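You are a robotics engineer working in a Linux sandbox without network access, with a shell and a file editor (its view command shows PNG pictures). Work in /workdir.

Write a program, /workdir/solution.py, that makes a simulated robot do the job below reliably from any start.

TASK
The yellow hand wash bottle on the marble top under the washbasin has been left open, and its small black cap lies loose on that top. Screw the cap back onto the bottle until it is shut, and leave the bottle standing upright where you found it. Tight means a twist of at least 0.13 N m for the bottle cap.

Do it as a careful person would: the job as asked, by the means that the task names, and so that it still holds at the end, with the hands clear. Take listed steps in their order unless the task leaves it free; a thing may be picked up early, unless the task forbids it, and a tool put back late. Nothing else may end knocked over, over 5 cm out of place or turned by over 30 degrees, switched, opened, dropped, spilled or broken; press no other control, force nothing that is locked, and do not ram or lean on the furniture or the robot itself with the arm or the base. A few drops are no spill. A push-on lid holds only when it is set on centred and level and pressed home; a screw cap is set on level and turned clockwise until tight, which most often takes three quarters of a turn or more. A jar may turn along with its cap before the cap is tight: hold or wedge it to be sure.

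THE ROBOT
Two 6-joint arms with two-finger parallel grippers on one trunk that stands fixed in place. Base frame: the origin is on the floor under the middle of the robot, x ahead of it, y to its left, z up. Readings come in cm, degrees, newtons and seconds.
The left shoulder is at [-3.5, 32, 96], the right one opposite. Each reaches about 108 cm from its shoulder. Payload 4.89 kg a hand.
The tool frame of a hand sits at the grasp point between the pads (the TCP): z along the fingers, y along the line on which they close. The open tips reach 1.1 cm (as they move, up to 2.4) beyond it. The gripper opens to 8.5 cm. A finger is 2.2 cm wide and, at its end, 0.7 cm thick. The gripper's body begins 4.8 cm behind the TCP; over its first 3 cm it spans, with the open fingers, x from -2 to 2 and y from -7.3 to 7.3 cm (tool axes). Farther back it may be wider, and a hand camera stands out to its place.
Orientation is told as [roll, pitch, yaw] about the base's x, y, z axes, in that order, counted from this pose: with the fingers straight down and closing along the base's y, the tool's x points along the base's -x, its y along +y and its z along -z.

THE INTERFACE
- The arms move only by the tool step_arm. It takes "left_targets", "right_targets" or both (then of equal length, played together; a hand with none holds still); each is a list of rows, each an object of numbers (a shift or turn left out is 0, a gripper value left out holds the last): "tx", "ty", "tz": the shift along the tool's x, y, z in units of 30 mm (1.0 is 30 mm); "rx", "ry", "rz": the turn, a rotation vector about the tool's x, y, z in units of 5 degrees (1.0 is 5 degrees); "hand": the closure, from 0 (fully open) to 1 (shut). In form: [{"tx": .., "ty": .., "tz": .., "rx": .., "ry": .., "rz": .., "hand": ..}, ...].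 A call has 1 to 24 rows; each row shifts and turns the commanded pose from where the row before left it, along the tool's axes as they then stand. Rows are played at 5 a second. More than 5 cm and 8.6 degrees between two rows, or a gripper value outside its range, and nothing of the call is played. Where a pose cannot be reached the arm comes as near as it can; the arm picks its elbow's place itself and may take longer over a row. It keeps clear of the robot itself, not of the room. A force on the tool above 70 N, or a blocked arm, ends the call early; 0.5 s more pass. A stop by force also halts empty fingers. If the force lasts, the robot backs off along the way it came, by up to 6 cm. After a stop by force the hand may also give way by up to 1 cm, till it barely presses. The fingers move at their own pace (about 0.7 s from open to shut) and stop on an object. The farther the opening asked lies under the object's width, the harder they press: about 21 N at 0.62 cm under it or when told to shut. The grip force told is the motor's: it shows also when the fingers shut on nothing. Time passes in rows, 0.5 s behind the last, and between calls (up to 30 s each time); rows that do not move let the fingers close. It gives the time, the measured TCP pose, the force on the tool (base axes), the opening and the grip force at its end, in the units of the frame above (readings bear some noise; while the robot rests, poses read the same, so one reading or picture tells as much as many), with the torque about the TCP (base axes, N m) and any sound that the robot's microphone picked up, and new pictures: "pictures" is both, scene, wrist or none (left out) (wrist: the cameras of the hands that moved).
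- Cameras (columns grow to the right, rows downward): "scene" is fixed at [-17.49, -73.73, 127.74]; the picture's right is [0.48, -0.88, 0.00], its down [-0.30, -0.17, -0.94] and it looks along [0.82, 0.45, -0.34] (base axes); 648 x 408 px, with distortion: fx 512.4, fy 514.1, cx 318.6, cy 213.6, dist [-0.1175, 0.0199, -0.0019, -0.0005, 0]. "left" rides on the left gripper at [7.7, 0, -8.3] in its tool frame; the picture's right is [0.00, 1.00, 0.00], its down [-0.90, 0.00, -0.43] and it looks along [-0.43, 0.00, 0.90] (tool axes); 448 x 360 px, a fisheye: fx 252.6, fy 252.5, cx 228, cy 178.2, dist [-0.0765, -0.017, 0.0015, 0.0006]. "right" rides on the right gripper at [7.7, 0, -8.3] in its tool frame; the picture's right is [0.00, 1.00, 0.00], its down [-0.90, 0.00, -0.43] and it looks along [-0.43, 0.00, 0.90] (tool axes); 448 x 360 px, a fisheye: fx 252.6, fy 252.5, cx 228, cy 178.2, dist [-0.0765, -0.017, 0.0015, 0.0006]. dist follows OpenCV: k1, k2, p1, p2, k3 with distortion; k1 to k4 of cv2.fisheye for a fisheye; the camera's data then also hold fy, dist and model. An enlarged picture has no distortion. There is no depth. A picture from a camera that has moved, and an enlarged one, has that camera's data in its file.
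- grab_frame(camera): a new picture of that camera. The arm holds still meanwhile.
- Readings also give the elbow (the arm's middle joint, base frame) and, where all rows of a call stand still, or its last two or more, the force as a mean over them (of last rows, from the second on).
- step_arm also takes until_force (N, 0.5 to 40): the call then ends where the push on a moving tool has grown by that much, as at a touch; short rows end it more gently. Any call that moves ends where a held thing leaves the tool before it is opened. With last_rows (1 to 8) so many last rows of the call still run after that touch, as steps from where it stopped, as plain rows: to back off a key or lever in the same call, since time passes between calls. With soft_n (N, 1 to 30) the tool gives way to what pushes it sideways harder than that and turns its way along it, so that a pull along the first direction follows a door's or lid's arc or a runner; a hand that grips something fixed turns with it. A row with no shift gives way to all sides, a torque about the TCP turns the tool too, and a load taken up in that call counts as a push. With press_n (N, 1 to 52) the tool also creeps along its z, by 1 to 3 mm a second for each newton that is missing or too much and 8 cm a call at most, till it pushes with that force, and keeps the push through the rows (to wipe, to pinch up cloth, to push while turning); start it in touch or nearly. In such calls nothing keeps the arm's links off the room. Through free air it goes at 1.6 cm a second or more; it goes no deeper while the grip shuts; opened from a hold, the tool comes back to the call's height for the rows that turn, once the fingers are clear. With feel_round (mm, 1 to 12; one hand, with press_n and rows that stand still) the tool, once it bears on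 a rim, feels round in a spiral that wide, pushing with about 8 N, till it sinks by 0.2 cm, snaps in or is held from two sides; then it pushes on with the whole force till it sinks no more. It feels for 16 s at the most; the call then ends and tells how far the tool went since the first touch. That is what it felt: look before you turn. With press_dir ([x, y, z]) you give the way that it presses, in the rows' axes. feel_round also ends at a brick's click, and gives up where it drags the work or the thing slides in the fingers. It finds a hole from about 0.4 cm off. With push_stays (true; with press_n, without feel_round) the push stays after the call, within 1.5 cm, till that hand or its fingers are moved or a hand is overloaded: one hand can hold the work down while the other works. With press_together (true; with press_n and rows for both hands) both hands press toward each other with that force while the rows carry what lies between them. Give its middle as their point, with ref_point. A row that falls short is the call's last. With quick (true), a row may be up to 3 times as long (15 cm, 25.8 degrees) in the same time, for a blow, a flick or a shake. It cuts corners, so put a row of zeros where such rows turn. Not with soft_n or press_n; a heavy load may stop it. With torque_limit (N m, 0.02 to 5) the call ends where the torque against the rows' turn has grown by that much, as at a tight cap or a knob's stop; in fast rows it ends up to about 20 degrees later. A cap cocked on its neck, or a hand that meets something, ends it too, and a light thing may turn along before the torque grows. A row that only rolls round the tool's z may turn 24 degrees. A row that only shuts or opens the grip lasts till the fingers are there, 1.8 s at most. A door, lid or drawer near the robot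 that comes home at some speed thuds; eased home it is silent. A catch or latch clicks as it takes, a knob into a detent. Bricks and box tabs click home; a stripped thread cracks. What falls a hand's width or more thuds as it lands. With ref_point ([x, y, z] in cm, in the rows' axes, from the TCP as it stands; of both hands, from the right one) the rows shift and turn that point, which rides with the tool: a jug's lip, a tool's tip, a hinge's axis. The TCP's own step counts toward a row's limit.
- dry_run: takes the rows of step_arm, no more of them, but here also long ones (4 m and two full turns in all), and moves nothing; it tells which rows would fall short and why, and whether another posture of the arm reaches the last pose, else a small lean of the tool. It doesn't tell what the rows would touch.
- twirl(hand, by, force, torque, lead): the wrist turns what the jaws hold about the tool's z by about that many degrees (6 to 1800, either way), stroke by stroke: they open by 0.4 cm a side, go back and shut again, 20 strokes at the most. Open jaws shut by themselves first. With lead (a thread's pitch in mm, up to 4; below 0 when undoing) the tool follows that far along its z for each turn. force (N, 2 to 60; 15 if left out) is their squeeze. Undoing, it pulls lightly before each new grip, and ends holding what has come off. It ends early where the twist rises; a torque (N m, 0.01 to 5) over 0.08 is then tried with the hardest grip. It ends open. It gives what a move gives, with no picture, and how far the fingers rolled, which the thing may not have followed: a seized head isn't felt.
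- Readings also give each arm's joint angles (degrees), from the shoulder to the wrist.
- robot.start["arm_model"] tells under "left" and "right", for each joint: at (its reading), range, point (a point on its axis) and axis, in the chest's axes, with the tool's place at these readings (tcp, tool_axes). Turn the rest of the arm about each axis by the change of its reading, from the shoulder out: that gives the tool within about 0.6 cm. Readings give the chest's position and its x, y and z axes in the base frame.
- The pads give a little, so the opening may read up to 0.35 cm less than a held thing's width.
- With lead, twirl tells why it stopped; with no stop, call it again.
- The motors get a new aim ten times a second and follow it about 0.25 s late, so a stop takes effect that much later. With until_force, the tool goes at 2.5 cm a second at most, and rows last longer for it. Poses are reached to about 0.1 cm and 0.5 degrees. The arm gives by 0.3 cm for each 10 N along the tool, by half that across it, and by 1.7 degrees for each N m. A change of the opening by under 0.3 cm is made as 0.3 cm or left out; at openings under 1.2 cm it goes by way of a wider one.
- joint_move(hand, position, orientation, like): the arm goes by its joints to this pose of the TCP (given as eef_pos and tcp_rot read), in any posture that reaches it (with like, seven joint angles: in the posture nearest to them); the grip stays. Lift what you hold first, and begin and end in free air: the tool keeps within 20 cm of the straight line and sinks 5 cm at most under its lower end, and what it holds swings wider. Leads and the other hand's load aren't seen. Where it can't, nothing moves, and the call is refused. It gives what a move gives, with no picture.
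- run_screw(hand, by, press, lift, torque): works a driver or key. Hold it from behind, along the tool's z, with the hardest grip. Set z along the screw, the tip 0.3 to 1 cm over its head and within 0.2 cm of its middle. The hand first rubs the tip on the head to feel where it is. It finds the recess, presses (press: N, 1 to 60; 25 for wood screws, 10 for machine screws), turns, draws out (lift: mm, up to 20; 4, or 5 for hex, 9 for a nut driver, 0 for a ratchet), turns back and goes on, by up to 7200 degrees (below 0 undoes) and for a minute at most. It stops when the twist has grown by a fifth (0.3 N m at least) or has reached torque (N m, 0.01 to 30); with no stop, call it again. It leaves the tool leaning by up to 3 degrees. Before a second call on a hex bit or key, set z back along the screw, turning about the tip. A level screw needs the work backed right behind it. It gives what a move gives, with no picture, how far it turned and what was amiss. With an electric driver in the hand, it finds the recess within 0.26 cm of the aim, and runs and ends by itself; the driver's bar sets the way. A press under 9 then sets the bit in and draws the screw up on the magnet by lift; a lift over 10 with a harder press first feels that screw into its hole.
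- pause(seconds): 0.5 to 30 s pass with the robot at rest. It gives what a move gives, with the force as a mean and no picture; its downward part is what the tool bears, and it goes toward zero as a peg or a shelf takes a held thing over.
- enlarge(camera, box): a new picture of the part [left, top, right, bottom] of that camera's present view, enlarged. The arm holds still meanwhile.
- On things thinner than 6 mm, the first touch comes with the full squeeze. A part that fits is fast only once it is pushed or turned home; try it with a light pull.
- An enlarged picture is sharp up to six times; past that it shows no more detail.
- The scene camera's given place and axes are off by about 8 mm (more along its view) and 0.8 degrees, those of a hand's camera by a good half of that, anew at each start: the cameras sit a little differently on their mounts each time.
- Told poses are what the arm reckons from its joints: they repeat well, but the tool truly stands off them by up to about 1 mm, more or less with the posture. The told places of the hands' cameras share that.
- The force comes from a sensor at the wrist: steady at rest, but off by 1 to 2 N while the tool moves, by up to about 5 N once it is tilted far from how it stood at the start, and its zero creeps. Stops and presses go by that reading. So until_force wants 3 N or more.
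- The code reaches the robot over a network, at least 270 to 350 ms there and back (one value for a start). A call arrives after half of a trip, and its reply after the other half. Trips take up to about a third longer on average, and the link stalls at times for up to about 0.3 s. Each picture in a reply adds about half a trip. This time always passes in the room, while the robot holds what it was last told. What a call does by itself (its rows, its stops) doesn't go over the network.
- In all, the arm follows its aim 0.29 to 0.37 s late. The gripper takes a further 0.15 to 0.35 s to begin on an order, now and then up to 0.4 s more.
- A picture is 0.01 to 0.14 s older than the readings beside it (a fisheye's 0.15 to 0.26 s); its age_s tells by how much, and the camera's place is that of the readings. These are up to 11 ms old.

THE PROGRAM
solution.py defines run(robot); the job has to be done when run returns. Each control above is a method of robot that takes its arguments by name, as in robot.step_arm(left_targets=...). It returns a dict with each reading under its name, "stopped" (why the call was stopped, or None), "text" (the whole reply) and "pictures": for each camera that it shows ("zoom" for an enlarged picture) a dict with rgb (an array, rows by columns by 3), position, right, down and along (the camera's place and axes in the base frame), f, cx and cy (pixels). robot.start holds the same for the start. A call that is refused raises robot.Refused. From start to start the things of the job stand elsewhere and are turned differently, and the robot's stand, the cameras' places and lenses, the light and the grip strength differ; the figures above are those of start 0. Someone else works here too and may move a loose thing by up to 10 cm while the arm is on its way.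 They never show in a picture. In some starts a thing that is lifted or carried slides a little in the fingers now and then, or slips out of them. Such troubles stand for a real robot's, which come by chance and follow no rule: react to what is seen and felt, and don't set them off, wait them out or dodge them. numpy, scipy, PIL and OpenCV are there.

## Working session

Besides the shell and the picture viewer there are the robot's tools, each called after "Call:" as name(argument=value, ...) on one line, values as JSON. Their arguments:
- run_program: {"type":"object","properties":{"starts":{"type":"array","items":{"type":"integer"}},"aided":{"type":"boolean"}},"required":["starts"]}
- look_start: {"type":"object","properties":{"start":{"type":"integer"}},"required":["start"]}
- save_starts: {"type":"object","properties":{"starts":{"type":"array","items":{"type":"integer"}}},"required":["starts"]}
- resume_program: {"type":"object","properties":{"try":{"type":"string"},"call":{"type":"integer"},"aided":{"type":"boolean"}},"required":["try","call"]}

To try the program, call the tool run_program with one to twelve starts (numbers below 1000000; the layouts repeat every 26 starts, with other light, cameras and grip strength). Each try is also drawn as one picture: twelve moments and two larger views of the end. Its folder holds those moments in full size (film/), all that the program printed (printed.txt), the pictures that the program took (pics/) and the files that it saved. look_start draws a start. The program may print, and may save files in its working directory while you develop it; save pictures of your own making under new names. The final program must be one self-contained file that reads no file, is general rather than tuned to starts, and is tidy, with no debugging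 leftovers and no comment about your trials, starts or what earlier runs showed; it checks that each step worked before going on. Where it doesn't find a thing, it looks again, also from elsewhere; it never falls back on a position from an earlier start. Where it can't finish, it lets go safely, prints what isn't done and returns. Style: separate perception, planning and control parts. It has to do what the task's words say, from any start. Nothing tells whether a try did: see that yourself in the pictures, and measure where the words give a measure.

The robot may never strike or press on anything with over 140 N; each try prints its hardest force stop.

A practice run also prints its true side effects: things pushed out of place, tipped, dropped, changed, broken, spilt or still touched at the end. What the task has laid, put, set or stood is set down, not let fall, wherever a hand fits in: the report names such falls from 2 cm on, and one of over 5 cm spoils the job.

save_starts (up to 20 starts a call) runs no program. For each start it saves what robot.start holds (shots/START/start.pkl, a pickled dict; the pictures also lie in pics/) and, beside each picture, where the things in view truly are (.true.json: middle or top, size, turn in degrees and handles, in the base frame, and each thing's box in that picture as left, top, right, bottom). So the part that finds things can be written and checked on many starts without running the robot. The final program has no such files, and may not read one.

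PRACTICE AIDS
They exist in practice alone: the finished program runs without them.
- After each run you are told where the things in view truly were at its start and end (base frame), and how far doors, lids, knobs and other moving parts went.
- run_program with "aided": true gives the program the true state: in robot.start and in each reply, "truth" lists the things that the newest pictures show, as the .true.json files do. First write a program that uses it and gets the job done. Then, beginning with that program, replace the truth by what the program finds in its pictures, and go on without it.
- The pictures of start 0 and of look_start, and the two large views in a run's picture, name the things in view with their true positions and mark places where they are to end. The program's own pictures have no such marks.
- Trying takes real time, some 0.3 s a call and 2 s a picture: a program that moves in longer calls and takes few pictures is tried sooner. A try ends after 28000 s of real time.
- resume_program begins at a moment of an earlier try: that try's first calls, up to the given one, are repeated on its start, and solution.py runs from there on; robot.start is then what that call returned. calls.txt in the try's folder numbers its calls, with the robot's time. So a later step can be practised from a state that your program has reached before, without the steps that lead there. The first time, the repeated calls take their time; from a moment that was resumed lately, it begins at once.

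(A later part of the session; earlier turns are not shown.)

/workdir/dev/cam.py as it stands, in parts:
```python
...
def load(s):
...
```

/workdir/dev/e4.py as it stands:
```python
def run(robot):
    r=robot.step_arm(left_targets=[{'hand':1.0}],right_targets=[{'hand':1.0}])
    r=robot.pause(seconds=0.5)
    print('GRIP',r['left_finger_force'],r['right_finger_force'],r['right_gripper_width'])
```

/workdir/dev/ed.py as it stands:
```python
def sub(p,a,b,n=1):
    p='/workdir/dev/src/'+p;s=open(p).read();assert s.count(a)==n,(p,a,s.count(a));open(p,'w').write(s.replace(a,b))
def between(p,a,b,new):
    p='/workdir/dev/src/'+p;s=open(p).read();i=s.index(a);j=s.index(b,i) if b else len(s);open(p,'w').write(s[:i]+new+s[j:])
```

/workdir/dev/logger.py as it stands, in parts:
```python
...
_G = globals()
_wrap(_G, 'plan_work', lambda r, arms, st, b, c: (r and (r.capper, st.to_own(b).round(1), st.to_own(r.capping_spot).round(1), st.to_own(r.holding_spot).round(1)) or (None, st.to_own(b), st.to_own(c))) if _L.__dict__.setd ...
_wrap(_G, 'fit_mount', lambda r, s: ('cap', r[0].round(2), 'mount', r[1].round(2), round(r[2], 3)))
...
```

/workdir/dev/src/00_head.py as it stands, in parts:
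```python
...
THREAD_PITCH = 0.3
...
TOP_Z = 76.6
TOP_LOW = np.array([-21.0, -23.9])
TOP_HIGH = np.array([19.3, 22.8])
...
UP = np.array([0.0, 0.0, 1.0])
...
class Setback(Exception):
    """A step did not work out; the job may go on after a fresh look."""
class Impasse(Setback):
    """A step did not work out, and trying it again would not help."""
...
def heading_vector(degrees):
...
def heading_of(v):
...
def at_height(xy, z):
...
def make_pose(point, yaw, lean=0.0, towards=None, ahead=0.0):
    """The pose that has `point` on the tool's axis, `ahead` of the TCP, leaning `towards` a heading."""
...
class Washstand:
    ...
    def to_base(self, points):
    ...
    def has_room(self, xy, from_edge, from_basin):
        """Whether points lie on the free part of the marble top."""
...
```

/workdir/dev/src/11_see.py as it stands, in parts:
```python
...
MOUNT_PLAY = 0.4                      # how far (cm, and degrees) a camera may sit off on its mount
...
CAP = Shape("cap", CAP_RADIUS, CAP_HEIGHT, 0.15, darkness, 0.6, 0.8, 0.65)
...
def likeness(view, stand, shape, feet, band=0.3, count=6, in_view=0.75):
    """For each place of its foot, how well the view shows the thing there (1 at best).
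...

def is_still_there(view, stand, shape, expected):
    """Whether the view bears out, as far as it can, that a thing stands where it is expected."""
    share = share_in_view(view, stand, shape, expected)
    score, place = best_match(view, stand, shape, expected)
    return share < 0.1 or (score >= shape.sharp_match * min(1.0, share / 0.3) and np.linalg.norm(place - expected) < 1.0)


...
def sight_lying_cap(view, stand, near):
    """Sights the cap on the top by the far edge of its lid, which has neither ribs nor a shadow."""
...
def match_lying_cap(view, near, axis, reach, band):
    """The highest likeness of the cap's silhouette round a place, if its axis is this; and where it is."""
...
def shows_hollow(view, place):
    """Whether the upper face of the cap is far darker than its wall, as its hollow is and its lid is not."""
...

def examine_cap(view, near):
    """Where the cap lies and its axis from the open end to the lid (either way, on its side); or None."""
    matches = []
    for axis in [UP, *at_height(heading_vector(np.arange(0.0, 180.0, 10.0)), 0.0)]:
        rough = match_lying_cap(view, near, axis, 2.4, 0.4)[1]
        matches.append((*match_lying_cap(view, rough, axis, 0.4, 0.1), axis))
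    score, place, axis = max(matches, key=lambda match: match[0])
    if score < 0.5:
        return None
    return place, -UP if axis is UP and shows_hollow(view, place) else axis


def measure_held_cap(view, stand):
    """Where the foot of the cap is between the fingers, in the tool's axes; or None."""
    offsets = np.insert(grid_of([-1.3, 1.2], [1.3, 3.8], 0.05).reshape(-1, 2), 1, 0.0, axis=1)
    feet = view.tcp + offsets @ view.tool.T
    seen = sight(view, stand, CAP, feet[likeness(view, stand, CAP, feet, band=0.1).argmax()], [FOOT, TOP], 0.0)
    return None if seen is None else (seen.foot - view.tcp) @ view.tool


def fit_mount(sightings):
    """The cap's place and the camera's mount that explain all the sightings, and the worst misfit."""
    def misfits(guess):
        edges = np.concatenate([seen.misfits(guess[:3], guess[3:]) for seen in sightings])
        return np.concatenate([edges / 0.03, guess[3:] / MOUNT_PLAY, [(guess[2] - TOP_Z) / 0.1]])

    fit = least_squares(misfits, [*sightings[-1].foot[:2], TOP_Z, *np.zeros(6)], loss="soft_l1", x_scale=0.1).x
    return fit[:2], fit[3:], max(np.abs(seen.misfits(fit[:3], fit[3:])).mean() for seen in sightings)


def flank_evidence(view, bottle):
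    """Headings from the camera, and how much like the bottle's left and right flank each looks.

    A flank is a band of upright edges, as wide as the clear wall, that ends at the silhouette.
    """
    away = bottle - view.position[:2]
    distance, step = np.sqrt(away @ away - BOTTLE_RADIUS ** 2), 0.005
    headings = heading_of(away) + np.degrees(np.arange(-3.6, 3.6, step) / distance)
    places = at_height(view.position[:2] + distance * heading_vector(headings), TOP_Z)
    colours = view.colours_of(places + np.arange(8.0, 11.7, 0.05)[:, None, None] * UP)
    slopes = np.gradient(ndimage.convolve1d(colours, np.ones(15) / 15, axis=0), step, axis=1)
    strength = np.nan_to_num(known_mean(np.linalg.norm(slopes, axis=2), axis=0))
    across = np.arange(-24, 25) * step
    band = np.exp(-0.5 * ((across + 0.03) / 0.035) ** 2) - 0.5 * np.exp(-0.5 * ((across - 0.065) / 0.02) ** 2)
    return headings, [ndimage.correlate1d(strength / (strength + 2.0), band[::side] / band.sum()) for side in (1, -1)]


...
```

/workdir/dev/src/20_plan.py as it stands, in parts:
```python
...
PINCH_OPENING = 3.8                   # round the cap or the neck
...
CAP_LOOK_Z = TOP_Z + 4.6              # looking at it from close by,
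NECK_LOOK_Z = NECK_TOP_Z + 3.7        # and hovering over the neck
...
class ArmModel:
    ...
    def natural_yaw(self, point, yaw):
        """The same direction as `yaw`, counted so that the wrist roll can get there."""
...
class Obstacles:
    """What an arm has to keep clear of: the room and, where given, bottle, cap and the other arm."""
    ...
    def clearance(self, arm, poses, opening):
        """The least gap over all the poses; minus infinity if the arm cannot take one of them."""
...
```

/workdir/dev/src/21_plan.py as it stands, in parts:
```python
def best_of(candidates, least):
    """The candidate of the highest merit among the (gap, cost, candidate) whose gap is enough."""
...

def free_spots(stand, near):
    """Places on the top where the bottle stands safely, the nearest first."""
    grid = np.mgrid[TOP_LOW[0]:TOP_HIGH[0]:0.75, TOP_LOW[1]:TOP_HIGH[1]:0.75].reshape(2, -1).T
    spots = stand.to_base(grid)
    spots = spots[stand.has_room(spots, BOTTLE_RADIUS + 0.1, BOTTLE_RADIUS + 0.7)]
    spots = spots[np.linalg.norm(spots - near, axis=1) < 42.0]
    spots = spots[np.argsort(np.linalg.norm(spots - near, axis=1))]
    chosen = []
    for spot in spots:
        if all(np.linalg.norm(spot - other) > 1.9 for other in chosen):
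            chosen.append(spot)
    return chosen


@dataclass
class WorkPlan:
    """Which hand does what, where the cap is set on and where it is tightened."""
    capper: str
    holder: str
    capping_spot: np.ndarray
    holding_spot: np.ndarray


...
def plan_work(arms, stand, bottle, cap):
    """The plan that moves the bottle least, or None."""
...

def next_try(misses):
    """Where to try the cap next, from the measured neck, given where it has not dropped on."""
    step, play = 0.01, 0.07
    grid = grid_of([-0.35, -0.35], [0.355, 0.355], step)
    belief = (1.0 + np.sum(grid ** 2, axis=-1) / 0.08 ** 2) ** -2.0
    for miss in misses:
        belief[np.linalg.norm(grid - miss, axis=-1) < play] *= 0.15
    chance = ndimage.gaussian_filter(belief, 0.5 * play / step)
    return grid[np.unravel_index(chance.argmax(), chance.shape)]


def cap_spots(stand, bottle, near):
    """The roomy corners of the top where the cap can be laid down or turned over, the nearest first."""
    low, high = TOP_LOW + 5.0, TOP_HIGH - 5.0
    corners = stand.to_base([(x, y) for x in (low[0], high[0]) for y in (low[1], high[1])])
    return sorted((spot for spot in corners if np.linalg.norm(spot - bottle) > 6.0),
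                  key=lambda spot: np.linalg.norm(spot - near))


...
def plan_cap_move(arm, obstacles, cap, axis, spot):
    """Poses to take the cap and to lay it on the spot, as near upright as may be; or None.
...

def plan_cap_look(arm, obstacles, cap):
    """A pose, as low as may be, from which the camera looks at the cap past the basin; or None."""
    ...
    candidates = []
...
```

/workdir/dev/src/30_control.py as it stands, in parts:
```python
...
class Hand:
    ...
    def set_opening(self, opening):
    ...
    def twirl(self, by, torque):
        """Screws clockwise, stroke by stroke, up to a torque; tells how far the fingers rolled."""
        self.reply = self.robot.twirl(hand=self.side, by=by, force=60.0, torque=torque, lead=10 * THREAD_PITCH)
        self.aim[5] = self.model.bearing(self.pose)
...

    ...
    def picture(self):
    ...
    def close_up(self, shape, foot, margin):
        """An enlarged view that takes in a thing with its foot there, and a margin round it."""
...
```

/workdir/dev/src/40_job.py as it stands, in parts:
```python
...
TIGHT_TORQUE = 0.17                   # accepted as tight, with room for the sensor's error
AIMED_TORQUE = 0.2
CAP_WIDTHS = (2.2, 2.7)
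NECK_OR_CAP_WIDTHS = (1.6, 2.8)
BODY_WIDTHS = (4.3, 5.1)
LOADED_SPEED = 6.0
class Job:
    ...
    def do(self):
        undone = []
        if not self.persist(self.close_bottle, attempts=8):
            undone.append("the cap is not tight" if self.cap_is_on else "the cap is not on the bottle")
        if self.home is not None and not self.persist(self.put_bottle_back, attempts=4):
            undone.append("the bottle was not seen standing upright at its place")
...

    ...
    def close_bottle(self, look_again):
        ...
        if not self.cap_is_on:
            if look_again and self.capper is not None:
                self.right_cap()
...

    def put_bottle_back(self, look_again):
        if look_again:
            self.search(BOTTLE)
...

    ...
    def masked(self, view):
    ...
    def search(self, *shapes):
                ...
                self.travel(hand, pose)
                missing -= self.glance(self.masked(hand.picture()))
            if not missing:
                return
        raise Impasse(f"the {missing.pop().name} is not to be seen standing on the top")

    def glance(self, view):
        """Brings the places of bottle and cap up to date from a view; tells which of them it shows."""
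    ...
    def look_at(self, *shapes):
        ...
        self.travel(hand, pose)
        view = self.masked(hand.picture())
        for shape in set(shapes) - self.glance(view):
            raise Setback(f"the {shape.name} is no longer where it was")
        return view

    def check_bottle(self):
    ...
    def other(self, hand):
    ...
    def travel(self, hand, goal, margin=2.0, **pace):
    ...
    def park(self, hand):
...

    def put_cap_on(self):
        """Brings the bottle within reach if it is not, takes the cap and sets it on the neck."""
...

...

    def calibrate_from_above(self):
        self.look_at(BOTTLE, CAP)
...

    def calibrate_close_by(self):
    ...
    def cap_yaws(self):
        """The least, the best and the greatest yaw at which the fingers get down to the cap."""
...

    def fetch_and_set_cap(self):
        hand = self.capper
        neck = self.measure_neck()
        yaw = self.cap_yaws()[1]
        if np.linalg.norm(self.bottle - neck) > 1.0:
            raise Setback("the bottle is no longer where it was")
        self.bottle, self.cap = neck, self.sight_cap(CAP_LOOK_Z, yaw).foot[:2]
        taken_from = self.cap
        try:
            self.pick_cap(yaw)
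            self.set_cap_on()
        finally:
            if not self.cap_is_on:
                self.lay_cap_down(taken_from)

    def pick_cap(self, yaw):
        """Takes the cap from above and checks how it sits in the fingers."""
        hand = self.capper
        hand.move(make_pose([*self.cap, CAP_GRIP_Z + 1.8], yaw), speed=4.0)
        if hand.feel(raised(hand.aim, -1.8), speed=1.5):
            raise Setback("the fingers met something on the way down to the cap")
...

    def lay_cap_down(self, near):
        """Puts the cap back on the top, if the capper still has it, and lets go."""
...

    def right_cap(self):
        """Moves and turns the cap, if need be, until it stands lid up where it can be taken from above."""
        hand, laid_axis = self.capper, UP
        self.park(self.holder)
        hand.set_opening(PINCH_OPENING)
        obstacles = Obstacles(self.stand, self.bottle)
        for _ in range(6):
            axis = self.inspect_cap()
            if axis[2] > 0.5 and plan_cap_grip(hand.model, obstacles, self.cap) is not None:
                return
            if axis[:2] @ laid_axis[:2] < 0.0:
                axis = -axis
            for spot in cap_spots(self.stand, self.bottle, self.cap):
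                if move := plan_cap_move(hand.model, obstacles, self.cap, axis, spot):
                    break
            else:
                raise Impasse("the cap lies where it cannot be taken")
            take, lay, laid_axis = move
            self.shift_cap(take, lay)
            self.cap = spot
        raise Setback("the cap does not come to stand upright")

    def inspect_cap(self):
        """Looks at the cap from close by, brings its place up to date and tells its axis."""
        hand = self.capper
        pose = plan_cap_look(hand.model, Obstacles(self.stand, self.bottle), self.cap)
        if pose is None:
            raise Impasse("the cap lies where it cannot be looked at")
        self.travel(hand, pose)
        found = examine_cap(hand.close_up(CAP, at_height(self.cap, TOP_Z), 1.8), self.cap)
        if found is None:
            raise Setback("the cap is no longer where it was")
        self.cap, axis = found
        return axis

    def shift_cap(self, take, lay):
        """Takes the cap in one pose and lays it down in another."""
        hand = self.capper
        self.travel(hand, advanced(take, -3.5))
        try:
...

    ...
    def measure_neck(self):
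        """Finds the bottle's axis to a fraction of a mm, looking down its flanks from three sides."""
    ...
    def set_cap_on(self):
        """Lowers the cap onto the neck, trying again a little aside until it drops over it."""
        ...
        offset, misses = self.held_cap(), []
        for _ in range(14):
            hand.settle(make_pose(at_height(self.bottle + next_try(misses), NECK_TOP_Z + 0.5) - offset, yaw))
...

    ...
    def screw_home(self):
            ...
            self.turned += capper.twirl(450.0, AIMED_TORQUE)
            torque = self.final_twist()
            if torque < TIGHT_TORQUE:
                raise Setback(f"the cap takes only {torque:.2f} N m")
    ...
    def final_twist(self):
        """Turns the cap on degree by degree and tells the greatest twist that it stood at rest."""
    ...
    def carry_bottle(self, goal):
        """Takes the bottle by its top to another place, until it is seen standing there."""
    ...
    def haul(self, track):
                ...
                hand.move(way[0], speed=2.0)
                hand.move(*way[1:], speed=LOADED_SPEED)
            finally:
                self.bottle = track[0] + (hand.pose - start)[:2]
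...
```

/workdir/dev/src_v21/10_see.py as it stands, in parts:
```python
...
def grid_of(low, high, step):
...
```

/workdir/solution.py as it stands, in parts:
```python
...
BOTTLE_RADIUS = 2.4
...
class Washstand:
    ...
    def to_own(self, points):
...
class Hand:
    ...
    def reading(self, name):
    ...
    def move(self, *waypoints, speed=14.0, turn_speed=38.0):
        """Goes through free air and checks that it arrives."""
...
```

```bash
cd /workdir; cat > dev/q2.py <<'E'
exec(open('/workdir/dev/ed.py').read())
between('11_see.py','def fit_mount','def flank_evidence','''def fit_mount(sightings):
    """The cap's place and the camera's mount that explain all the sightings, and the worst misfit."""
    def misfits(guess):
        edges = [seen.misfits(guess[:3], guess[3:]) / np.sqrt(seen.found.sum()) for seen in sightings]
        return np.concatenate([np.concatenate(edges) / 0.005, guess[3:] / MOUNT_PLAY, [(guess[2] - TOP_Z) / 0.1]])

    fit = least_squares(misfits, [*sightings[-1].foot[:2], TOP_Z, *np.zeros(6)], x_scale=0.1).x
    return fit[:2], fit[3:], max(np.abs(seen.misfits(fit[:3], fit[3:])).mean() for seen in sightings)


''')
between('11_see.py','def examine_cap','def measure_held_cap','''def examine_cap(views, near):
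    """Where the cap lies and its axis from the open end to the lid (either way, on its side); or None.

    It takes a steep view to tell how the cap lies, and a close one, the last, to tell where.
    """
    matches = []
    for axis in [UP, *at_height(heading_vector(np.arange(0.0, 180.0, 10.0)), 0.0)]:
        rough = match_lying_cap(views[-1], near, axis, 2.4, 0.4)[1]
        scores, places = zip(*(match_lying_cap(view, rough, axis, 0.6, 0.1) for view in views))
        matches.append((np.mean(scores), places[-1], axis))
    score, place, axis = max(matches, key=lambda match: match[0])
    if score < 0.5:
        return None
    return place, -UP if axis is UP and shows_hollow(views[-1], place) else axis


''')
sub('11_see.py','def is_still_there','''def spot_fallen_cap(view, stand):
    """Where on the top one view from close by shows a dark spot as large as the cap; or None."""
    places = stand.to_base(grid_of(TOP_LOW - 1.0, TOP_HIGH + 1.0, 0.25))
    places = places[stand.has_room(places, -1.0, -0.3)]
    scores = likeness(view, stand, CAP, at_height(places, TOP_Z), band=0.5)
    return places[scores.argmax()] if scores.max() > 0.92 else None


def is_still_there''')
between('21_plan.py','def next_try','def cap_spots','''def next_try(misses, yaw):
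    """Where to try the cap next, from the measured neck, given where it has not dropped on.

    The camera is least sure of the held cap along its line of sight, that is, towards the yaw.
    """
    step, play = 0.01, 0.055
    grid = grid_of([-0.35, -0.35], [0.355, 0.355], step)
    doubt = grid @ heading_vector(np.array([yaw, yaw + 90.0])).T / [0.1, 0.06]
    belief = (1.0 + np.sum(doubt ** 2, axis=-1)) ** -2.0
    for miss in misses:
        belief[np.linalg.norm(grid - miss, axis=-1) < play] *= 0.15
    chance = ndimage.gaussian_filter(belief, 0.5 * play / step)
    return grid[np.unravel_index(chance.argmax(), chance.shape)]


''')
between('21_plan.py','def plan_cap_look',None,'''def plan_cap_looks(arm, obstacles, cap):
    """A high and a low pose from which the camera looks at the cap past the basin; or None."""
    def look(heights):
        candidates = []
        for back in heights:
            for turn in (0.0, -30.0, 30.0, -60.0, 60.0):
                for lean in (0.0, 15.0):
                    pose = make_pose([*cap, TOP_Z], arm.natural_yaw(cap, facing + turn), lean, ahead=back)
                    cost = back / 4 + abs(turn) / 100 + lean / 10
                    candidates.append((obstacles.clearance(arm, pose[None], PINCH_OPENING), cost, pose))
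        return best_of(candidates, 1.0)

    facing, high = heading_of(obstacles.stand.centre - cap), NECK_LOOK_Z - TOP_Z
    steep = look([high])
    return None if steep is None else (steep, look([6.0, 11.0, high]))


''')
sub('40_job.py','next_try(misses)','next_try(misses, yaw)')
sub('40_job.py','for _ in range(14):','for _ in range(20):')
sub('40_job.py','if look_again and self.capper is not None:','if look_again:')
between('40_job.py','                missing -= self.glance(self.masked(hand.picture()))','            if not missing','''                view = self.masked(hand.picture())
                missing -= self.glance(view)
                if CAP in missing and (spot := spot_fallen_cap(view, self.stand)) is not None:
                    self.cap, missing = spot, missing - {CAP}
''')
sub('40_job.py','is not to be seen standing on the top','is not to be seen on the top')
between('40_job.py','    def put_cap_on','    def calibrate_from_above','''    def plan(self):
        return plan_work({side: hand.model for side, hand in self.hands.items()}, self.stand, self.bottle, self.cap)

    def give_cap_to(self, hand):
        """Makes this hand the capper and takes the other out of its way."""
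        self.capper, self.holder = hand, self.other(hand)
        self.park(self.holder)

    def put_cap_on(self):
        """Brings the bottle within reach if it is not, takes the cap and sets it on the neck."""
        for _ in range(8):
            if (plan := self.plan()) is None:
                break
            self.give_cap_to(self.hands[plan.capper])
            if not self.capper.cap_sightings:
                self.calibrate_from_above()
            elif plan.capping_spot is not self.bottle:
                self.carry_bottle(plan.capping_spot)
            elif not self.capper.is_calibrated:
                self.calibrate_close_by()
            else:
                return self.fetch_and_set_cap()
        raise Setback("no way was found to bring cap and bottle together")

    def sight_cap(self, height, yaw):
        """Sights the cap from straight above; None if it does not show clearly."""
        hand = self.capper
        self.travel(hand, make_pose([*self.cap, height], yaw))
        view = hand.close_up(CAP, at_height(self.cap, TOP_Z), 0.7 if hand.cap_sightings else 1.8)
        return sight_lying_cap(view, self.stand, self.cap)

    def calibrate(self, height, yaws):
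        """Finds how the capper's camera sits on its mount, by sighting the cap from several sides."""
        hand = self.capper
        fresh = [sighting for yaw in yaws if (sighting := self.sight_cap(height, yaw))]
        if len(fresh) < 2:
            raise Setback("the cap is no longer where it was")
        cap, mount, misfit = fit_mount(hand.cap_sightings + fresh)
        if misfit > 0.04:
            hand.cap_sightings = []
            raise Setback("the cap moved while it was looked at")
        self.cap, hand.mount, hand.cap_sightings = cap, mount, hand.cap_sightings + fresh

''')
between('40_job.py','    def fetch_and_set_cap','    def pick_cap','''    def fetch_and_set_cap(self):
        neck = self.measure_neck()
        least, best, greatest = self.cap_yaws()
        if np.linalg.norm(self.bottle - neck) > 1.0:
            raise Setback("the bottle is no longer where it was")
        self.bottle = neck
        for yaw in (best, least, greatest):
            if sighting := self.sight_cap(CAP_LOOK_Z, yaw):
                break
        else:
            raise Setback("the cap is no longer where it was")
        self.cap = sighting.foot[:2]
        try:
            self.pick_cap(yaw)
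            self.set_cap_on()
        finally:
            if not self.cap_is_on:
                self.lay_cap_down(sighting.foot[:2])

''')
between('40_job.py','    def right_cap','    def shift_cap','''    def right_cap(self):
        """Moves and turns the cap, if need be, until it stands lid up where it can be taken from above."""
        laid_axis = np.zeros(3)
        for moves in range(6):
            axis = self.inspect_cap()
            if axis[2] > 0.5 and (moves > 0 or self.plan() is not None):
                return
            if axis[:2] @ laid_axis[:2] < 0.0:
                axis = -axis
            for spot in cap_spots(self.stand, self.bottle, self.cap):
                if move := plan_cap_move(self.capper.model, Obstacles(self.stand, self.bottle), self.cap, axis, spot):
                    break
            else:
                raise Impasse("the cap lies where it cannot be taken")
            take, lay, laid_axis = move
            self.shift_cap(take, lay)
            self.cap = spot
        raise Setback("the cap does not come to stand upright")

    def inspect_cap(self):
        """Looks at the cap from high up and from close by, brings its place up to date and tells its axis."""
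        for hand in sorted(self.hands.values(), key=lambda hand: hand is not self.capper):
            if poses := plan_cap_looks(hand.model, Obstacles(self.stand, self.bottle), self.cap):
                break
        else:
            raise Impasse("the cap lies where it cannot be looked at")
        self.give_cap_to(hand)
        hand.set_opening(PINCH_OPENING)
        views = []
        for pose in poses:
            self.travel(hand, pose)
            views.append(hand.close_up(CAP, at_height(self.cap, TOP_Z), 2.2))
        found = examine_cap(views, self.cap)
        if found is None:
            raise Setback("the cap is no longer where it was")
        self.cap, axis = found
        return axis

''')
sub('40_job.py','''            torque = self.final_twist()
''','''            if self.turned < LEAST_TURN:
                self.turned = max(self.turned + capper.twirl(-self.turned - 30.0, 2 * AIMED_TORQUE), 0.0)
                raise Setback("the cap jammed before it was home, and was undone")
            torque = self.final_twist()
''')
sub('40_job.py','AIMED_TORQUE = 0.2\n','AIMED_TORQUE = 0.2\nLEAST_TURN = 240.0                    # a cap that is tight sooner sits cocked on its thread\n')
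sub('30_control.py','"""Screws clockwise, stroke by stroke, up to a torque; tells how far the fingers rolled."""','"""Screws (clockwise above 0) stroke by stroke, up to a torque; tells how far the fingers rolled."""')
sub('30_control.py','        self.reply = self.robot.twirl(hand=self.side, by=by, force=60.0, torque=torque, lead=10 * THREAD_PITCH)','        lead = np.copysign(10 * THREAD_PITCH, by)\n        self.reply = self.robot.twirl(hand=self.side, by=float(by), force=60.0, torque=torque, lead=float(lead))')
E
python dev/q2.py; tail -c 300 dev/src/21_plan.py | cat -A | tail -5; grep -n "holder" dev/src/21_plan.py | head -30; grep -h INHAND runs/02*/printed.txt | head -40
```

```text
    facing, high = heading_of(obstacles.stand.centre - cap), NECK_LOOK_Z - TOP_Z$
    steep = look([high])$
    return None if steep is None else (steep, look([6.0, 11.0, high]))$
$
$
71:def plan_hold(holder, capper, stand, spot, least):
72:    """The pose in which the holder grips the bottle's body from the side, under the capper; or None."""
76:    for yaw in holder.bearing(spot) + np.arange(-75.0, 76.0, 5.0):
80:            if Obstacles(stand).clearance(holder, path, HOLD_OPENING) >= least:
81:                cost = abs(yaw - holder.bearing(spot)) / 150 + (70.0 - lean) / 50
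82:                candidates.append((obstacles.clearance(holder, path, HOLD_OPENING), cost, grip))
135:    holder: str
140:def plan_holding_spot(holder, capper, stand, bottle):
144:        if can_screw_at(capper, stand, spot, least) and plan_hold(holder, capper, stand, spot, least) is not None:
161:    for capper, holder in (("left", "right"), ("right", "left")):
166:        second = None if first is None else plan_holding_spot(arms[holder], arm, stand, first)
169:            plans.append((moves.sum() + 15.0 * np.count_nonzero(moves), WorkPlan(capper, holder, first, second)))
      INHAND 246 422.4 tle [-0.11  0.08  9.97  0.  ] ['haul', 'tighten']
      INHAND 94 207.8 tle [-0.05 -0.07 10.02  0.  ] ['haul', 'tighten']
      INHAND 74 146.7 tle [-0.1   0.02  9.98  0.  ] ['haul', 'tighten']
      INHAND 445 788.3 cap [-0.22  0.09  1.85 18.  ] ['pick_cap', 'fetch_and_set_cap']
      INHAND 1039 1748.2 cap [-0.07  0.03  1.87 18.  ] ['travel', 'lay_cap_down']
      INHAND 88 194.3 tle [ 0.13 -0.05 10.02  0.1 ] ['haul', 'tighten']
      INHAND 121 234.7 tle [0.18 0.09 9.94 0.1 ] ['haul', 'tighten']
      INHAND 62 135.2 cap [ 0.22 -0.03  2.47  9.  ] ['travel', 'lower_cap']
      INHAND 80 179.1 cap [-0.2  -0.01  1.76 15.  ] ['travel', 'lower_cap']
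      INHAND 97 208.2 cap [0.23 0.04 2.49 9.  ] ['travel', 'lower_cap']
      INHAND 98 210.4 cap [0.17 0.08 2.61 8.5 ] ['lower_cap', 'shift_cap']
      INHAND 112 241.4 cap [-0.48  0.08  2.28 17.9 ] ['travel', 'lower_cap']
      INHAND 125 269.9 cap [-0.17  0.07  2.55 18.  ] ['shift_cap', 'g']
      INHAND 127 275.5 cap [-0.16  0.01  2.47  9.  ] ['travel', 'lower_cap']
      INHAND 142 309.0 cap [0.31 0.03 2.54 0.2 ] ['travel', 'lower_cap']
      INHAND 82 184.7 cap [-0.2  -0.04  2.51  9.  ] ['travel', 'lower_cap']
      INHAND 97 216.2 cap [ 0.36 -0.03  1.74 15.  ] ['travel', 'lower_cap']
      INHAND 112 251.5 cap [ 0.34 -0.04  2.39  9.  ] ['travel', 'lower_cap']
      INHAND 80 166.4 cap [ 0.26 -0.03  2.47  9.  ] ['travel', 'lower_cap']
      INHAND 95 200.4 cap [ 0.18  0.06  2.63 17.6 ] ['travel', 'lower_cap']
      INHAND 109 231.6 cap [ 0.05  0.02  2.46 18.  ] ['shift_cap', 'g']
      INHAND 111 237.0 cap [-0.01  0.08  2.43  9.  ] ['travel', 'lower_cap']
      INHAND 127 275.4 cap [-0.59 -0.    2.39 17.6 ] ['travel', 'lower_cap']
      INHAND 68 148.2 cap [-0.35 -0.03  2.44  9.  ] ['travel', 'lower_cap']
      INHAND 83 180.5 cap [ 0.31 -0.06  1.84 15.  ] ['travel', 'lower_cap']
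      INHAND 28 66.8 tle [1.73 0.39 9.75 0.3 ] ['haul', 'carry_bottle']
      INHAND 141 305.1 cap [ 0.64 -0.07  2.39  9.2 ] ['travel', 'lower_cap']
      INHAND 156 340.9 cap [-0.33  0.03  2.48 17.8 ] ['travel', 'lower_cap']
      INHAND 79 169.1 cap [-0.03 -0.    2.52  9.1 ] ['travel', 'lower_cap']
      INHAND 95 205.9 cap [ 0.2  -0.01  1.76 15.  ] ['travel', 'lower_cap']
      INHAND 111 245.0 cap [-0.46 -0.01  2.47  8.9 ] ['travel', 'lower_cap']
      INHAND 126 279.9 cap [ 0.45 -0.03  2.6   0.2 ] ['travel', 'lower_cap']
```

```bash
cd /workdir; head -30 runs/023_start54/printed.txt; cat dev/calls.py; python dev/calls.py 023_start54 left 20 45 | cut -c1-220
```

```text
  0 plan_work left [  1.5 -20.3] [ -3.  -20.9] [ -3.  -20.9]
      TRUTH 1 7.3 tle [86.9, -1.2, 85.0] 45.0 0
      TRUTH 1 7.3 cap [70.0, 0.0, 77.3] 0.0 0
  15 fit_mount cap [70.05  0.04] mount [-0.23 -0.03  0.75  0.01 -0.17 -0.02] 0.008
      INHAND 28 66.8 tle [1.73 0.39 9.75 0.3 ] ['haul', 'carry_bottle']
      TRUTH 30 70.1 tle [81.0, -1.5, 85.0] 44.0 0
  47 plan_work left [ -5.3 -20.9] [ -5.3 -20.9] [ -5.3 -20.9]
  59 fit_mount cap [70.05  0.03] mount [-0.45  0.13  0.8   0.07  0.24  0.98] 0.012
  71 measure_bottle [79.904 -1.652] [79.9 -1.7]
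  83 measure_held_cap [ 0.02 -0.03  2.63] z -15.24
  89 examine_cap (array([70.009,  0.055]), array([0., 0., 1.])) true [70.   0.  77.3  0. ]
TOSS to [-18.2 -13.1]
  98 shift_cap lean 15.0 15.0 yaw 4.0
  104 examine_cap (array([67.046,  6.262]), array([0., 0., 1.])) true [67.   6.2 77.3  0. ]
TOSS to [-14.8 -15.5]
  113 shift_cap lean 15.0 15.0 yaw -1.0
  119 examine_cap (array([70.354,  3.785]), array([0., 0., 1.])) true [70.4  3.8 77.3  0. ]
TOSS to [-12.  -16.9]
  129 shift_cap lean 30.0 30.0 yaw -0.0
  136 examine_cap (array([73.249,  2.458]), array([0., 0., 1.])) true [73.2  2.5 77.3  0. ]
TOSS to [-18.8 -17.2]
      INHAND 141 305.1 cap [ 0.64 -0.07  2.39  9.2 ] ['travel', 'lower_cap']
      TRUTH 144 310.9 cap [66.6, 2.5, 77.8] -142.0 90
  145 shift_cap lean 60.0 30.0 yaw -62.0
  151 examine_cap (array([66.633,  2.592]), array([-0.643,  0.766,  0.   ])) true [66.6  2.5 77.8 90. ]
TOSS to [-14.1 -21. ]
      INHAND 156 340.9 cap [-0.33  0.03  2.48 17.8 ] ['travel', 'lower_cap']
      TRUTH 159 346.2 cap [71.0, -2.0, 77.3] 140.0 180
  160 shift_cap lean 60.0 30.0 yaw -34.0
  166 examine_cap (array([71.079, -1.888]), array([0., 0., 1.])) true [ 71.   -2.   77.3 180. ]
exec(open('/workdir/dev/base.py').read())
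log=readlog(sys.argv[1]);side=sys.argv[2];a,b=int(sys.argv[3]),int(sys.argv[4])
for i,(name,k,who,r) in enumerate(log):
    if a<=i<=b and 'left_tcp_rot' in r:
        t={('cap' if 'cap' in x['name'] else 'bot'):(x['centre'],x['yaw'],x['tilt']) for x in r.get('truth') or [] if 'bottle' in x['name']}
        w=[x for x in who.split('<') if x not in('step','play','rest')]
        print(i,r['time_s'],'<'.join(w[:2]),r[side+'_eef_pos'],r[side+'_tcp_rot'],'F',r[side+'_wrist_force'],r.get(side+'_mean force',''),'T',r[side+'_torque'],r[side+'_gripper_width'],r[side+'_finger_force'],t.get('cap'),t.get('bot'),(r['stopped'] or '')[:30])
20 47.7 picture<look_at [77.1, -1.27, 100.19] [0.1, -0.1, 94.9] F [0.1, 0.5, 0.5] [0.28, 0.38, 0.37] T [-0.06, 0.05, -0.01] 3.84 0.1 ([70.0, 0.0, 77.3], 0.0, 0) ([86.9, -1.2, 85.0], 45.0, 0) 
22 55.4 move<travel [86.73, -0.21, 98.05] [0.0, -11.9, -69.6] F [0.1, 0.0, 0.4]  T [0.03, 0.02, 0.01] 3.84 0.0 ([70.0, 0.0, 77.3], 0.0, 0) ([86.9, -1.2, 85.0], 45.0, 0) 
23 56.8 picture<check_bottle [86.75, -0.24, 98.07] [0.1, -12.0, -69.6] F [0.1, 0.5, 0.1] [0.17, 0.58, 0.25] T [-0.06, 0.05, 0.0] 3.84 0.0 ([70.0, 0.0, 77.3], 0.0, 0) ([86.9, -1.2, 85.0], 45.0, 0) 
25 60.2 feel<carry_bottle [86.99, -1.01, 94.19] [0.0, -12.0, -69.6] F [0.6, 0.7, 0.6]  T [-0.08, 0.11, 0.0] 3.84 0.1 ([70.0, 0.0, 77.3], 0.0, 0) ([86.9, -1.2, 85.0], 45.0, 0) 
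26 62.0 set_opening<grip [86.98, -1.02, 94.22] [0.0, -12.0, -69.6] F [0.2, 0.6, 0.8] [0.34, 0.64, 0.79] T [-0.08, 0.1, 0.0] 2.04 24.0 ([70.0, 0.0, 77.3], 0.0, 0) ([87.0, -1.2, 85.0], 45.0, 0) 
27 63.4 move<haul [87.03, -1.03, 94.95] [0.0, -12.0, -69.6] F [-0.1, 0.3, -2.0]  T [0.0, 0.03, 0.01] 2.04 23.6 ([70.0, 0.0, 77.3], 0.0, 0) ([87.0, -1.2, 85.7], 45.0, 0) 
28 66.8 move<haul [79.95, -1.33, 94.99] [0.4, -12.1, -69.7] F [1.6, 0.0, 2.9]  T [0.06, -0.19, 0.0] 2.04 23.8 ([70.0, 0.0, 77.3], 0.0, 0) ([80.5, -1.5, 85.1], 44.0, 3) 
29 68.5 feel<haul [79.98, -1.33, 94.98] [0.3, -12.0, -69.6] F [1.2, 0.5, 1.5]  T [0.03, -0.06, -0.01] 2.04 23.8 ([70.0, 0.0, 77.3], 0.0, 0) ([80.5, -1.5, 85.1], 44.0, 3) stopped in row 4 (left hand): 
30 70.1 set_opening<back_off [79.9, -1.29, 94.98] [0.3, -12.0, -69.6] F [0.7, -0.2, 0.4] [0.7, -0.03, 0.55] T [0.07, 0.1, 0.0] 3.8 0.9 ([70.0, 0.0, 77.3], 0.0, 0) ([81.0, -1.5, 85.0], 44.0, 0) 
31 71.9 move<back_off [79.59, -0.51, 98.89] [0.3, -12.0, -69.6] F [-0.2, 0.5, 0.1]  T [-0.05, 0.01, -0.01] 3.8 0.0 ([70.0, 0.0, 77.3], 0.0, 0) ([81.0, -1.5, 85.0], 44.0, 0) 
32 77.2 move<travel [80.01, -1.5, 100.07] [0.1, 0.0, 75.9] F [0.1, -0.2, -0.3]  T [0.02, 0.03, 0.01] 3.8 0.0 ([70.0, 0.0, 77.3], 0.0, 0) ([81.0, -1.5, 85.0], 44.0, 0) 
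33 78.6 picture<look_at [80.02, -1.49, 100.1] [0.1, 0.1, 75.9] F [0.1, 0.0, 0.1] [0.06, -0.04, -0.1] T [0.0, 0.03, 0.0] 3.8 0.0 ([70.0, 0.0, 77.3], 0.0, 0) ([81.0, -1.5, 85.0], 44.0, 0) 
35 85.3 move<travel [81.14, -1.38, 98.07] [-0.1, 0.1, -81.1] F [-0.4, 0.0, 0.4]  T [0.0, -0.06, 0.01] 3.8 0.0 ([70.0, 0.0, 77.3], 0.0, 0) ([81.0, -1.5, 85.0], 44.0, 0) 
36 86.7 picture<check_bottle [81.12, -1.38, 98.08] [-0.1, 0.1, -81.1] F [-0.6, 0.1, 0.8] [-0.45, 0.01, 0.55] T [-0.02, -0.08, 0.0] 3.8 0.0 ([70.0, 0.0, 77.3], 0.0, 0) ([81.0, -1.5, 85.0], 44.0, 0) 
38 90.1 feel<carry_bottle [81.13, -1.38, 94.08] [-0.1, 0.1, -81.1] F [-0.2, 0.1, 0.2]  T [-0.03, -0.02, -0.01] 3.8 0.1 ([70.0, 0.0, 77.3], 0.0, 0) ([81.0, -1.5, 85.0], 44.0, 0) 
39 91.8 set_opening<grip [81.13, -1.38, 94.08] [-0.1, 0.1, -81.1] F [-0.5, 0.3, 0.5] [-0.43, 0.27, 0.44] T [-0.06, -0.01, -0.01] 2.04 24.0 ([70.0, 0.0, 77.3], 0.0, 0) ([81.1, -1.5, 85.0], 44.0, 0) 
40 93.2 move<haul [81.14, -1.36, 94.81] [-0.1, 0.1, -81.1] F [-0.2, 0.3, -2.7]  T [-0.05, -0.02, -0.01] 2.04 23.9 ([70.0, 0.0, 77.3], 0.0, 0) ([81.1, -1.5, 85.8], 44.0, 0) 
41 94.8 move<haul [79.98, -1.56, 94.85] [-0.1, 0.1, -81.1] F [0.0, -0.6, -2.4]  T [0.09, 0.01, 0.0] 2.04 23.8 ([70.0, 0.0, 77.3], 0.0, 0) ([79.9, -1.7, 85.8], 44.0, 0) 
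42 97.3 feel<haul [80.0, -1.57, 94.06] [-0.1, 0.1, -81.1] F [0.0, 0.2, -1.8]  T [-0.02, 0.01, 0.0] 2.04 23.9 ([70.0, 0.0, 77.3], 0.0, 0) ([79.9, -1.6, 85.0], 44.0, 0) stopped in row 8 (left hand): 
43 98.9 set_opening<back_off [80.01, -1.57, 94.07] [-0.1, 0.1, -81.1] F [0.1, 0.4, 0.3] [0.14, 0.31, -0.18] T [-0.05, 0.03, -0.01] 3.8 0.0 ([70.0, 0.0, 77.3], 0.0, 0) ([79.9, -1.7, 85.0], 44.0, 0) 
44 100.8 move<back_off [79.99, -1.57, 98.05] [-0.1, 0.1, -81.1] F [-0.3, 0.6, 0.5]  T [-0.08, -0.03, 0.0] 3.8 0.1 ([70.0, 0.0, 77.3], 0.0, 0) ([79.9, -1.7, 85.0], 44.0, 0) 
45 106.1 move<travel [80.0, -1.59, 100.14] [0.0, -0.1, 75.5] F [-0.1, 0.0, -0.2]  T [0.0, 0.0, -0.01] 3.8 0.0 ([70.0, 0.0, 77.3], 0.0, 0) ([79.9, -1.7, 85.0], 44.0, 0) 
```

```bash
cd /workdir; cat > dev/q.py <<'E'
exec(open('/workdir/dev/base.py').read())
for d in sorted(glob.glob('/workdir/runs/02*/log.pkl')):
    log=pickle.load(open(d,'rb')); out=[]
    for i,(n,k,who,r) in enumerate(log):
        if 'move<haul' in who and 'move<haul' not in log[i-1][2]:
            side='left' if 'left_targets' in k else 'right'
            j=i
            while 'move<haul' in log[j+1][2]: j+=1
            f=lambda i:log[i][3][side+'_wrist_force'][2]
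            out.append('(%.1f %.1f %.1f d%.0f)'%(f(i-1),f(i),f(j),np.linalg.norm(np.subtract(log[j][3][side+'_eef_pos'],r[side+'_eef_pos']))))
    print(d.split('/')[-2],*out)
E
python dev/q.py
```

```text
020_start2 (-0.5 -3.7 -3.1 d7) (0.1 -3.1 -3.2 d7)
020_start3 (-1.4 -1.6 -1.4 d5) (-0.7 -4.2 -3.4 d5)
020_start5 (-0.4 -3.6 -2.8 d3) (0.1 -2.9 -2.5 d3)
020_start6 (5.0 -2.8 -2.3 d6) (0.3 -2.3 -2.3 d5)
021_start0 (0.2 -3.0 -3.3 d9) (4.3 -2.6 -2.9 d14) (-0.8 -3.2 -3.5 d23)
021_start1
021_start10 (0.2 -2.3 -2.5 d8) (0.7 -2.8 -2.2 d8)
021_start11
021_start12 (6.3 -2.8 -2.4 d5) (0.6 -2.4 -2.6 d5)
021_start13 (1.8 -0.9 -0.9 d20) (2.1 -1.1 -0.6 d20)
021_start4
021_start7 (0.2 -2.5 -2.8 d11) (6.5 -2.7 -2.5 d14) (0.2 -2.9 -2.2 d25)
021_start8 (0.7 -2.4 -2.0 d41)
021_start9 (-0.4 -4.2 -4.0 d9) (-1.1 -4.3 -3.7 d9)
022_start27
022_start28 (1.5 -1.9 -1.8 d7) (1.4 -2.0 -1.8 d8)
022_start32 (6.0 -2.5 -2.6 d6) (0.9 -2.5 -1.7 d6)
022_start37
023_start26 (2.0 -0.8 -0.9 d9)
023_start34
023_start38
023_start53
023_start54 (0.8 -2.0 2.9 d7) (0.5 -2.7 -2.4 d1)
023_start58
```

```bash
cd /workdir; cat > dev/q2.py <<'E'
exec(open('/workdir/dev/ed.py').read())
sub('40_job.py','''                hand.move(*way[1:], speed=LOADED_SPEED)
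''','''                hanging = hand.reading("wrist_force")[2]
                for first in range(1, len(way), 2):
                    hand.move(*way[first:first + 2], speed=LOADED_SPEED)
                    if hand.reading("wrist_force")[2] > hanging + 1.6:
                        raise Setback("the bottle slid down in the fingers")
''')
sub('40_job.py','attempts=8','attempts=10')
sub('40_job.py','self.put_bottle_back, attempts=4','self.put_bottle_back, attempts=6')
between('21_plan.py','def free_spots','    chosen = []','''def free_spots(stand, near):
    """Places on the same side of the basin where the bottle stands safely, the nearest first."""
    grid = grid_of(TOP_LOW, TOP_HIGH, 0.75).reshape(-1, 2)
    spots = stand.to_base(grid[grid[:, 1] * stand.to_own(near)[1] > 0])
    spots = spots[stand.has_room(spots, BOTTLE_RADIUS + 0.1, BOTTLE_RADIUS + 0.7)]
    spots = spots[np.argsort(np.linalg.norm(spots - near, axis=1))]
''')
between('21_plan.py','@dataclass\nclass WorkPlan','def plan_holding_spot','''@dataclass
class WorkPlan:
    """Which hand takes the cap, and where the bottle has to stand for it to be set on."""
    capper: str
    capping_spot: np.ndarray


''')
sub('21_plan.py','WorkPlan(capper, holder, first, second)','WorkPlan(capper, first)')
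E
python dev/q2.py; sed -i 's/, st.to_own(r.holding_spot).round(1))/)/' dev/logger.py; sed -i 's/^TOSSES, TURNS, SPREAD, DATA = .*/TOSSES, TURNS, SPREAD, DATA = 1, [1, 2], 0.7, False/' dev/toss.py; cat dev/build.sh; sh dev/build.sh dev/toss.py; python -c "import ast;ast.parse(open('solution.py').read())"; python dev/tplan.py 2>&1 | tail -16
```

```text
#!/bin/sh
cd /workdir
if [ "$1" = final ]; then cat dev/src/[0-9]*.py > solution.py; else cat dev/src/[0-9]*.py dev/logger.py $1 > solution.py; fi
python -c "import ast;ast.parse(open('solution.py').read())"; wc -l solution.py
1854 solution.py
Traceback (most recent call last):
  File "/workdir/dev/tplan.py", line 9, in <module>
    A=arms[p.capper];H=arms[p.holder]
                            ^^^^^^^^
AttributeError: 'WorkPlan' object has no attribute 'holder'
```

```bash
cd /workdir; sed -i "s/H=arms\[p.holder\]/H=arms['left' if p.capper=='right' else 'right'];p.holding_spot=plan_holding_spot(H,A,st,p.capping_spot)/" dev/tplan.py; cat dev/tplan.py; python dev/tplan.py 2>&1 | tail -16
```

```text
exec(open('/workdir/dev/base.py').read())
np.set_printoptions(suppress=True,precision=1,linewidth=200)
for s in range(14):
    d=load(s);st=true_stand(s);o=room(s)[1]
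    b=np.array(truth(s)['hand wash bottle']['centre'][:2]);c=o[:2]
    arms={k:ArmModel(d,k) for k in ('left','right')}
    t=time.time();p=plan_work(arms,st,b,c);t=time.time()-t
    if p is None: print(s,'NONE');continue
    A=arms[p.capper];H=arms['left' if p.capper=='right' else 'right'];p.holding_spot=plan_holding_spot(H,A,st,p.capping_spot)
    g=plan_hold(H,A,st,p.holding_spot,0.3)
    cg=plan_cap_grip(A,Obstacles(st,p.capping_spot),c)
    back=None
    if p.holding_spot is not b:
        back=plan_carry(A,Obstacles(st),plan_track(st,p.holding_spot,eased_spot(st,b)))
    cam=View(d['pictures'][p.capper],np.array([*d[p.capper+'_eef_pos'],0,0,0.]));vw=[]
    for th in ([(BOTTLE,b)],[(BOTTLE,b),(CAP,c)]):
        q=plan_view(A,cam,st,th);v=cam.carried_to(q);v.mask_spheres(placed_hand(q[None],3.8)[0]);vw.append([round(float(share_in_view(v,st,*x)),2) for x in th])
    print(s,p.capper,st.to_own(b),st.to_own(p.capping_spot),st.to_own(p.holding_spot),'hold yaw',round(g[5]-st.yaw),'lean',round(np.hypot(*g[3:5])),'cap',np.array(cg)-st.yaw,'back',None if back is None else (round(np.hypot(*back[3:5])),round(back[5]-st.yaw)),vw,'t %.1f'%t)
0 right [ 12.6 -19.5] [  3.8 -20.9] [-10.5 -20.9] hold yaw -8 lean 70 cap [-22.2  22.8  67.8] back (20, 48) [[0.92], [0.88, 1.0]] t 1.4
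1 left [  0.7 -19.8] [  0.7 -19.8] [  0.7 -19.8] hold yaw 94 lean 62 cap [-67.6 -22.6  22.4] back None [[0.88], [0.88, 1.0]] t 1.0
2 left [  1.3 -20.5] [ -5.2 -20.9] [ -5.2 -20.9] hold yaw 54 lean 70 cap [-68.2 -23.2  21.8] back (20, -81) [[0.88], [0.88, 1.0]] t 1.4
3 left [  2.7 -20.4] [ -3.8 -20.9] [ -3.8 -20.9] hold yaw 67 lean 70 cap [-73.3 -28.3  16.7] back (20, -65) [[0.88], [0.88, 1.0]] t 1.5
4 left [ -0.4 -20.7] [ -0.4 -20.7] [ -0.4 -20.7] hold yaw 77 lean 62 cap [-66.1 -21.1  23.9] back None [[0.88], [0.88, 1.0]] t 1.2
5 left [  5.7 -19. ] [  3.8 -20.9] [  3.8 -20.9] hold yaw 61 lean 70 cap [-48.3  -3.3  41.7] back (20, -55) [[0.88], [0.83, 1.0]] t 1.5
6 right [ -5.9 -19.3] [ -5.9 -19.3] [-12.  -20.1] hold yaw -16 lean 70 cap [-30.7  14.3  59.3] back (0, 71) [[0.88], [0.88, 1.0]] t 0.9
7 right [ 15.6 -21.4] [  4.5 -20.9] [ -9.8 -20.9] hold yaw -3 lean 70 cap [-25.1  19.9  64.9] back (20, 15) [[0.88], [0.88, 1.0]] t 1.1
8 left [ -1.5 -20.6] [ -1.5 -20.6] [ -1.5 -20.6] hold yaw 75 lean 62 cap [-69.8 -24.8  20.2] back None [[0.88], [0.88, 1.0]] t 1.2
9 left [  8.1 -20.8] [ -0.8 -20.9] [ -0.8 -20.9] hold yaw 72 lean 62 cap [-66.1 -21.1  23.9] back (20, 66) [[0.92], [0.88, 1.0]] t 1.7
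10 left [  9.4 -18.2] [  1.5 -20.9] [  1.5 -20.9] hold yaw 75 lean 62 cap [-71.6 -26.6  18.4] back (28, -42) [[0.92], [0.88, 1.0]] t 1.3
11 left [ -7.6 -18.7] [ -7.6 -18.7] [ -7.6 -18.7] hold yaw 68 lean 70 cap [-45.1 -37.6 -37.6] back None [[0.88], [0.88, 1.0]] t 0.9
12 left [  0.2 -19.9] [  0.2 -19.9] [ -4.5 -20.9] hold yaw 54 lean 62 cap [-49.2  -4.2  40.8] back (0, -85) [[0.88], [0.88, 1.0]] t 1.9
13 left [ 16.3 -21. ] [ -3.8 -20.9] [ -3.8 -20.9] hold yaw 67 lean 70 cap [-74.3 -51.8  -6.8] back (44, 22) [[0.88], [0.88, 1.0]] t 2.3
```

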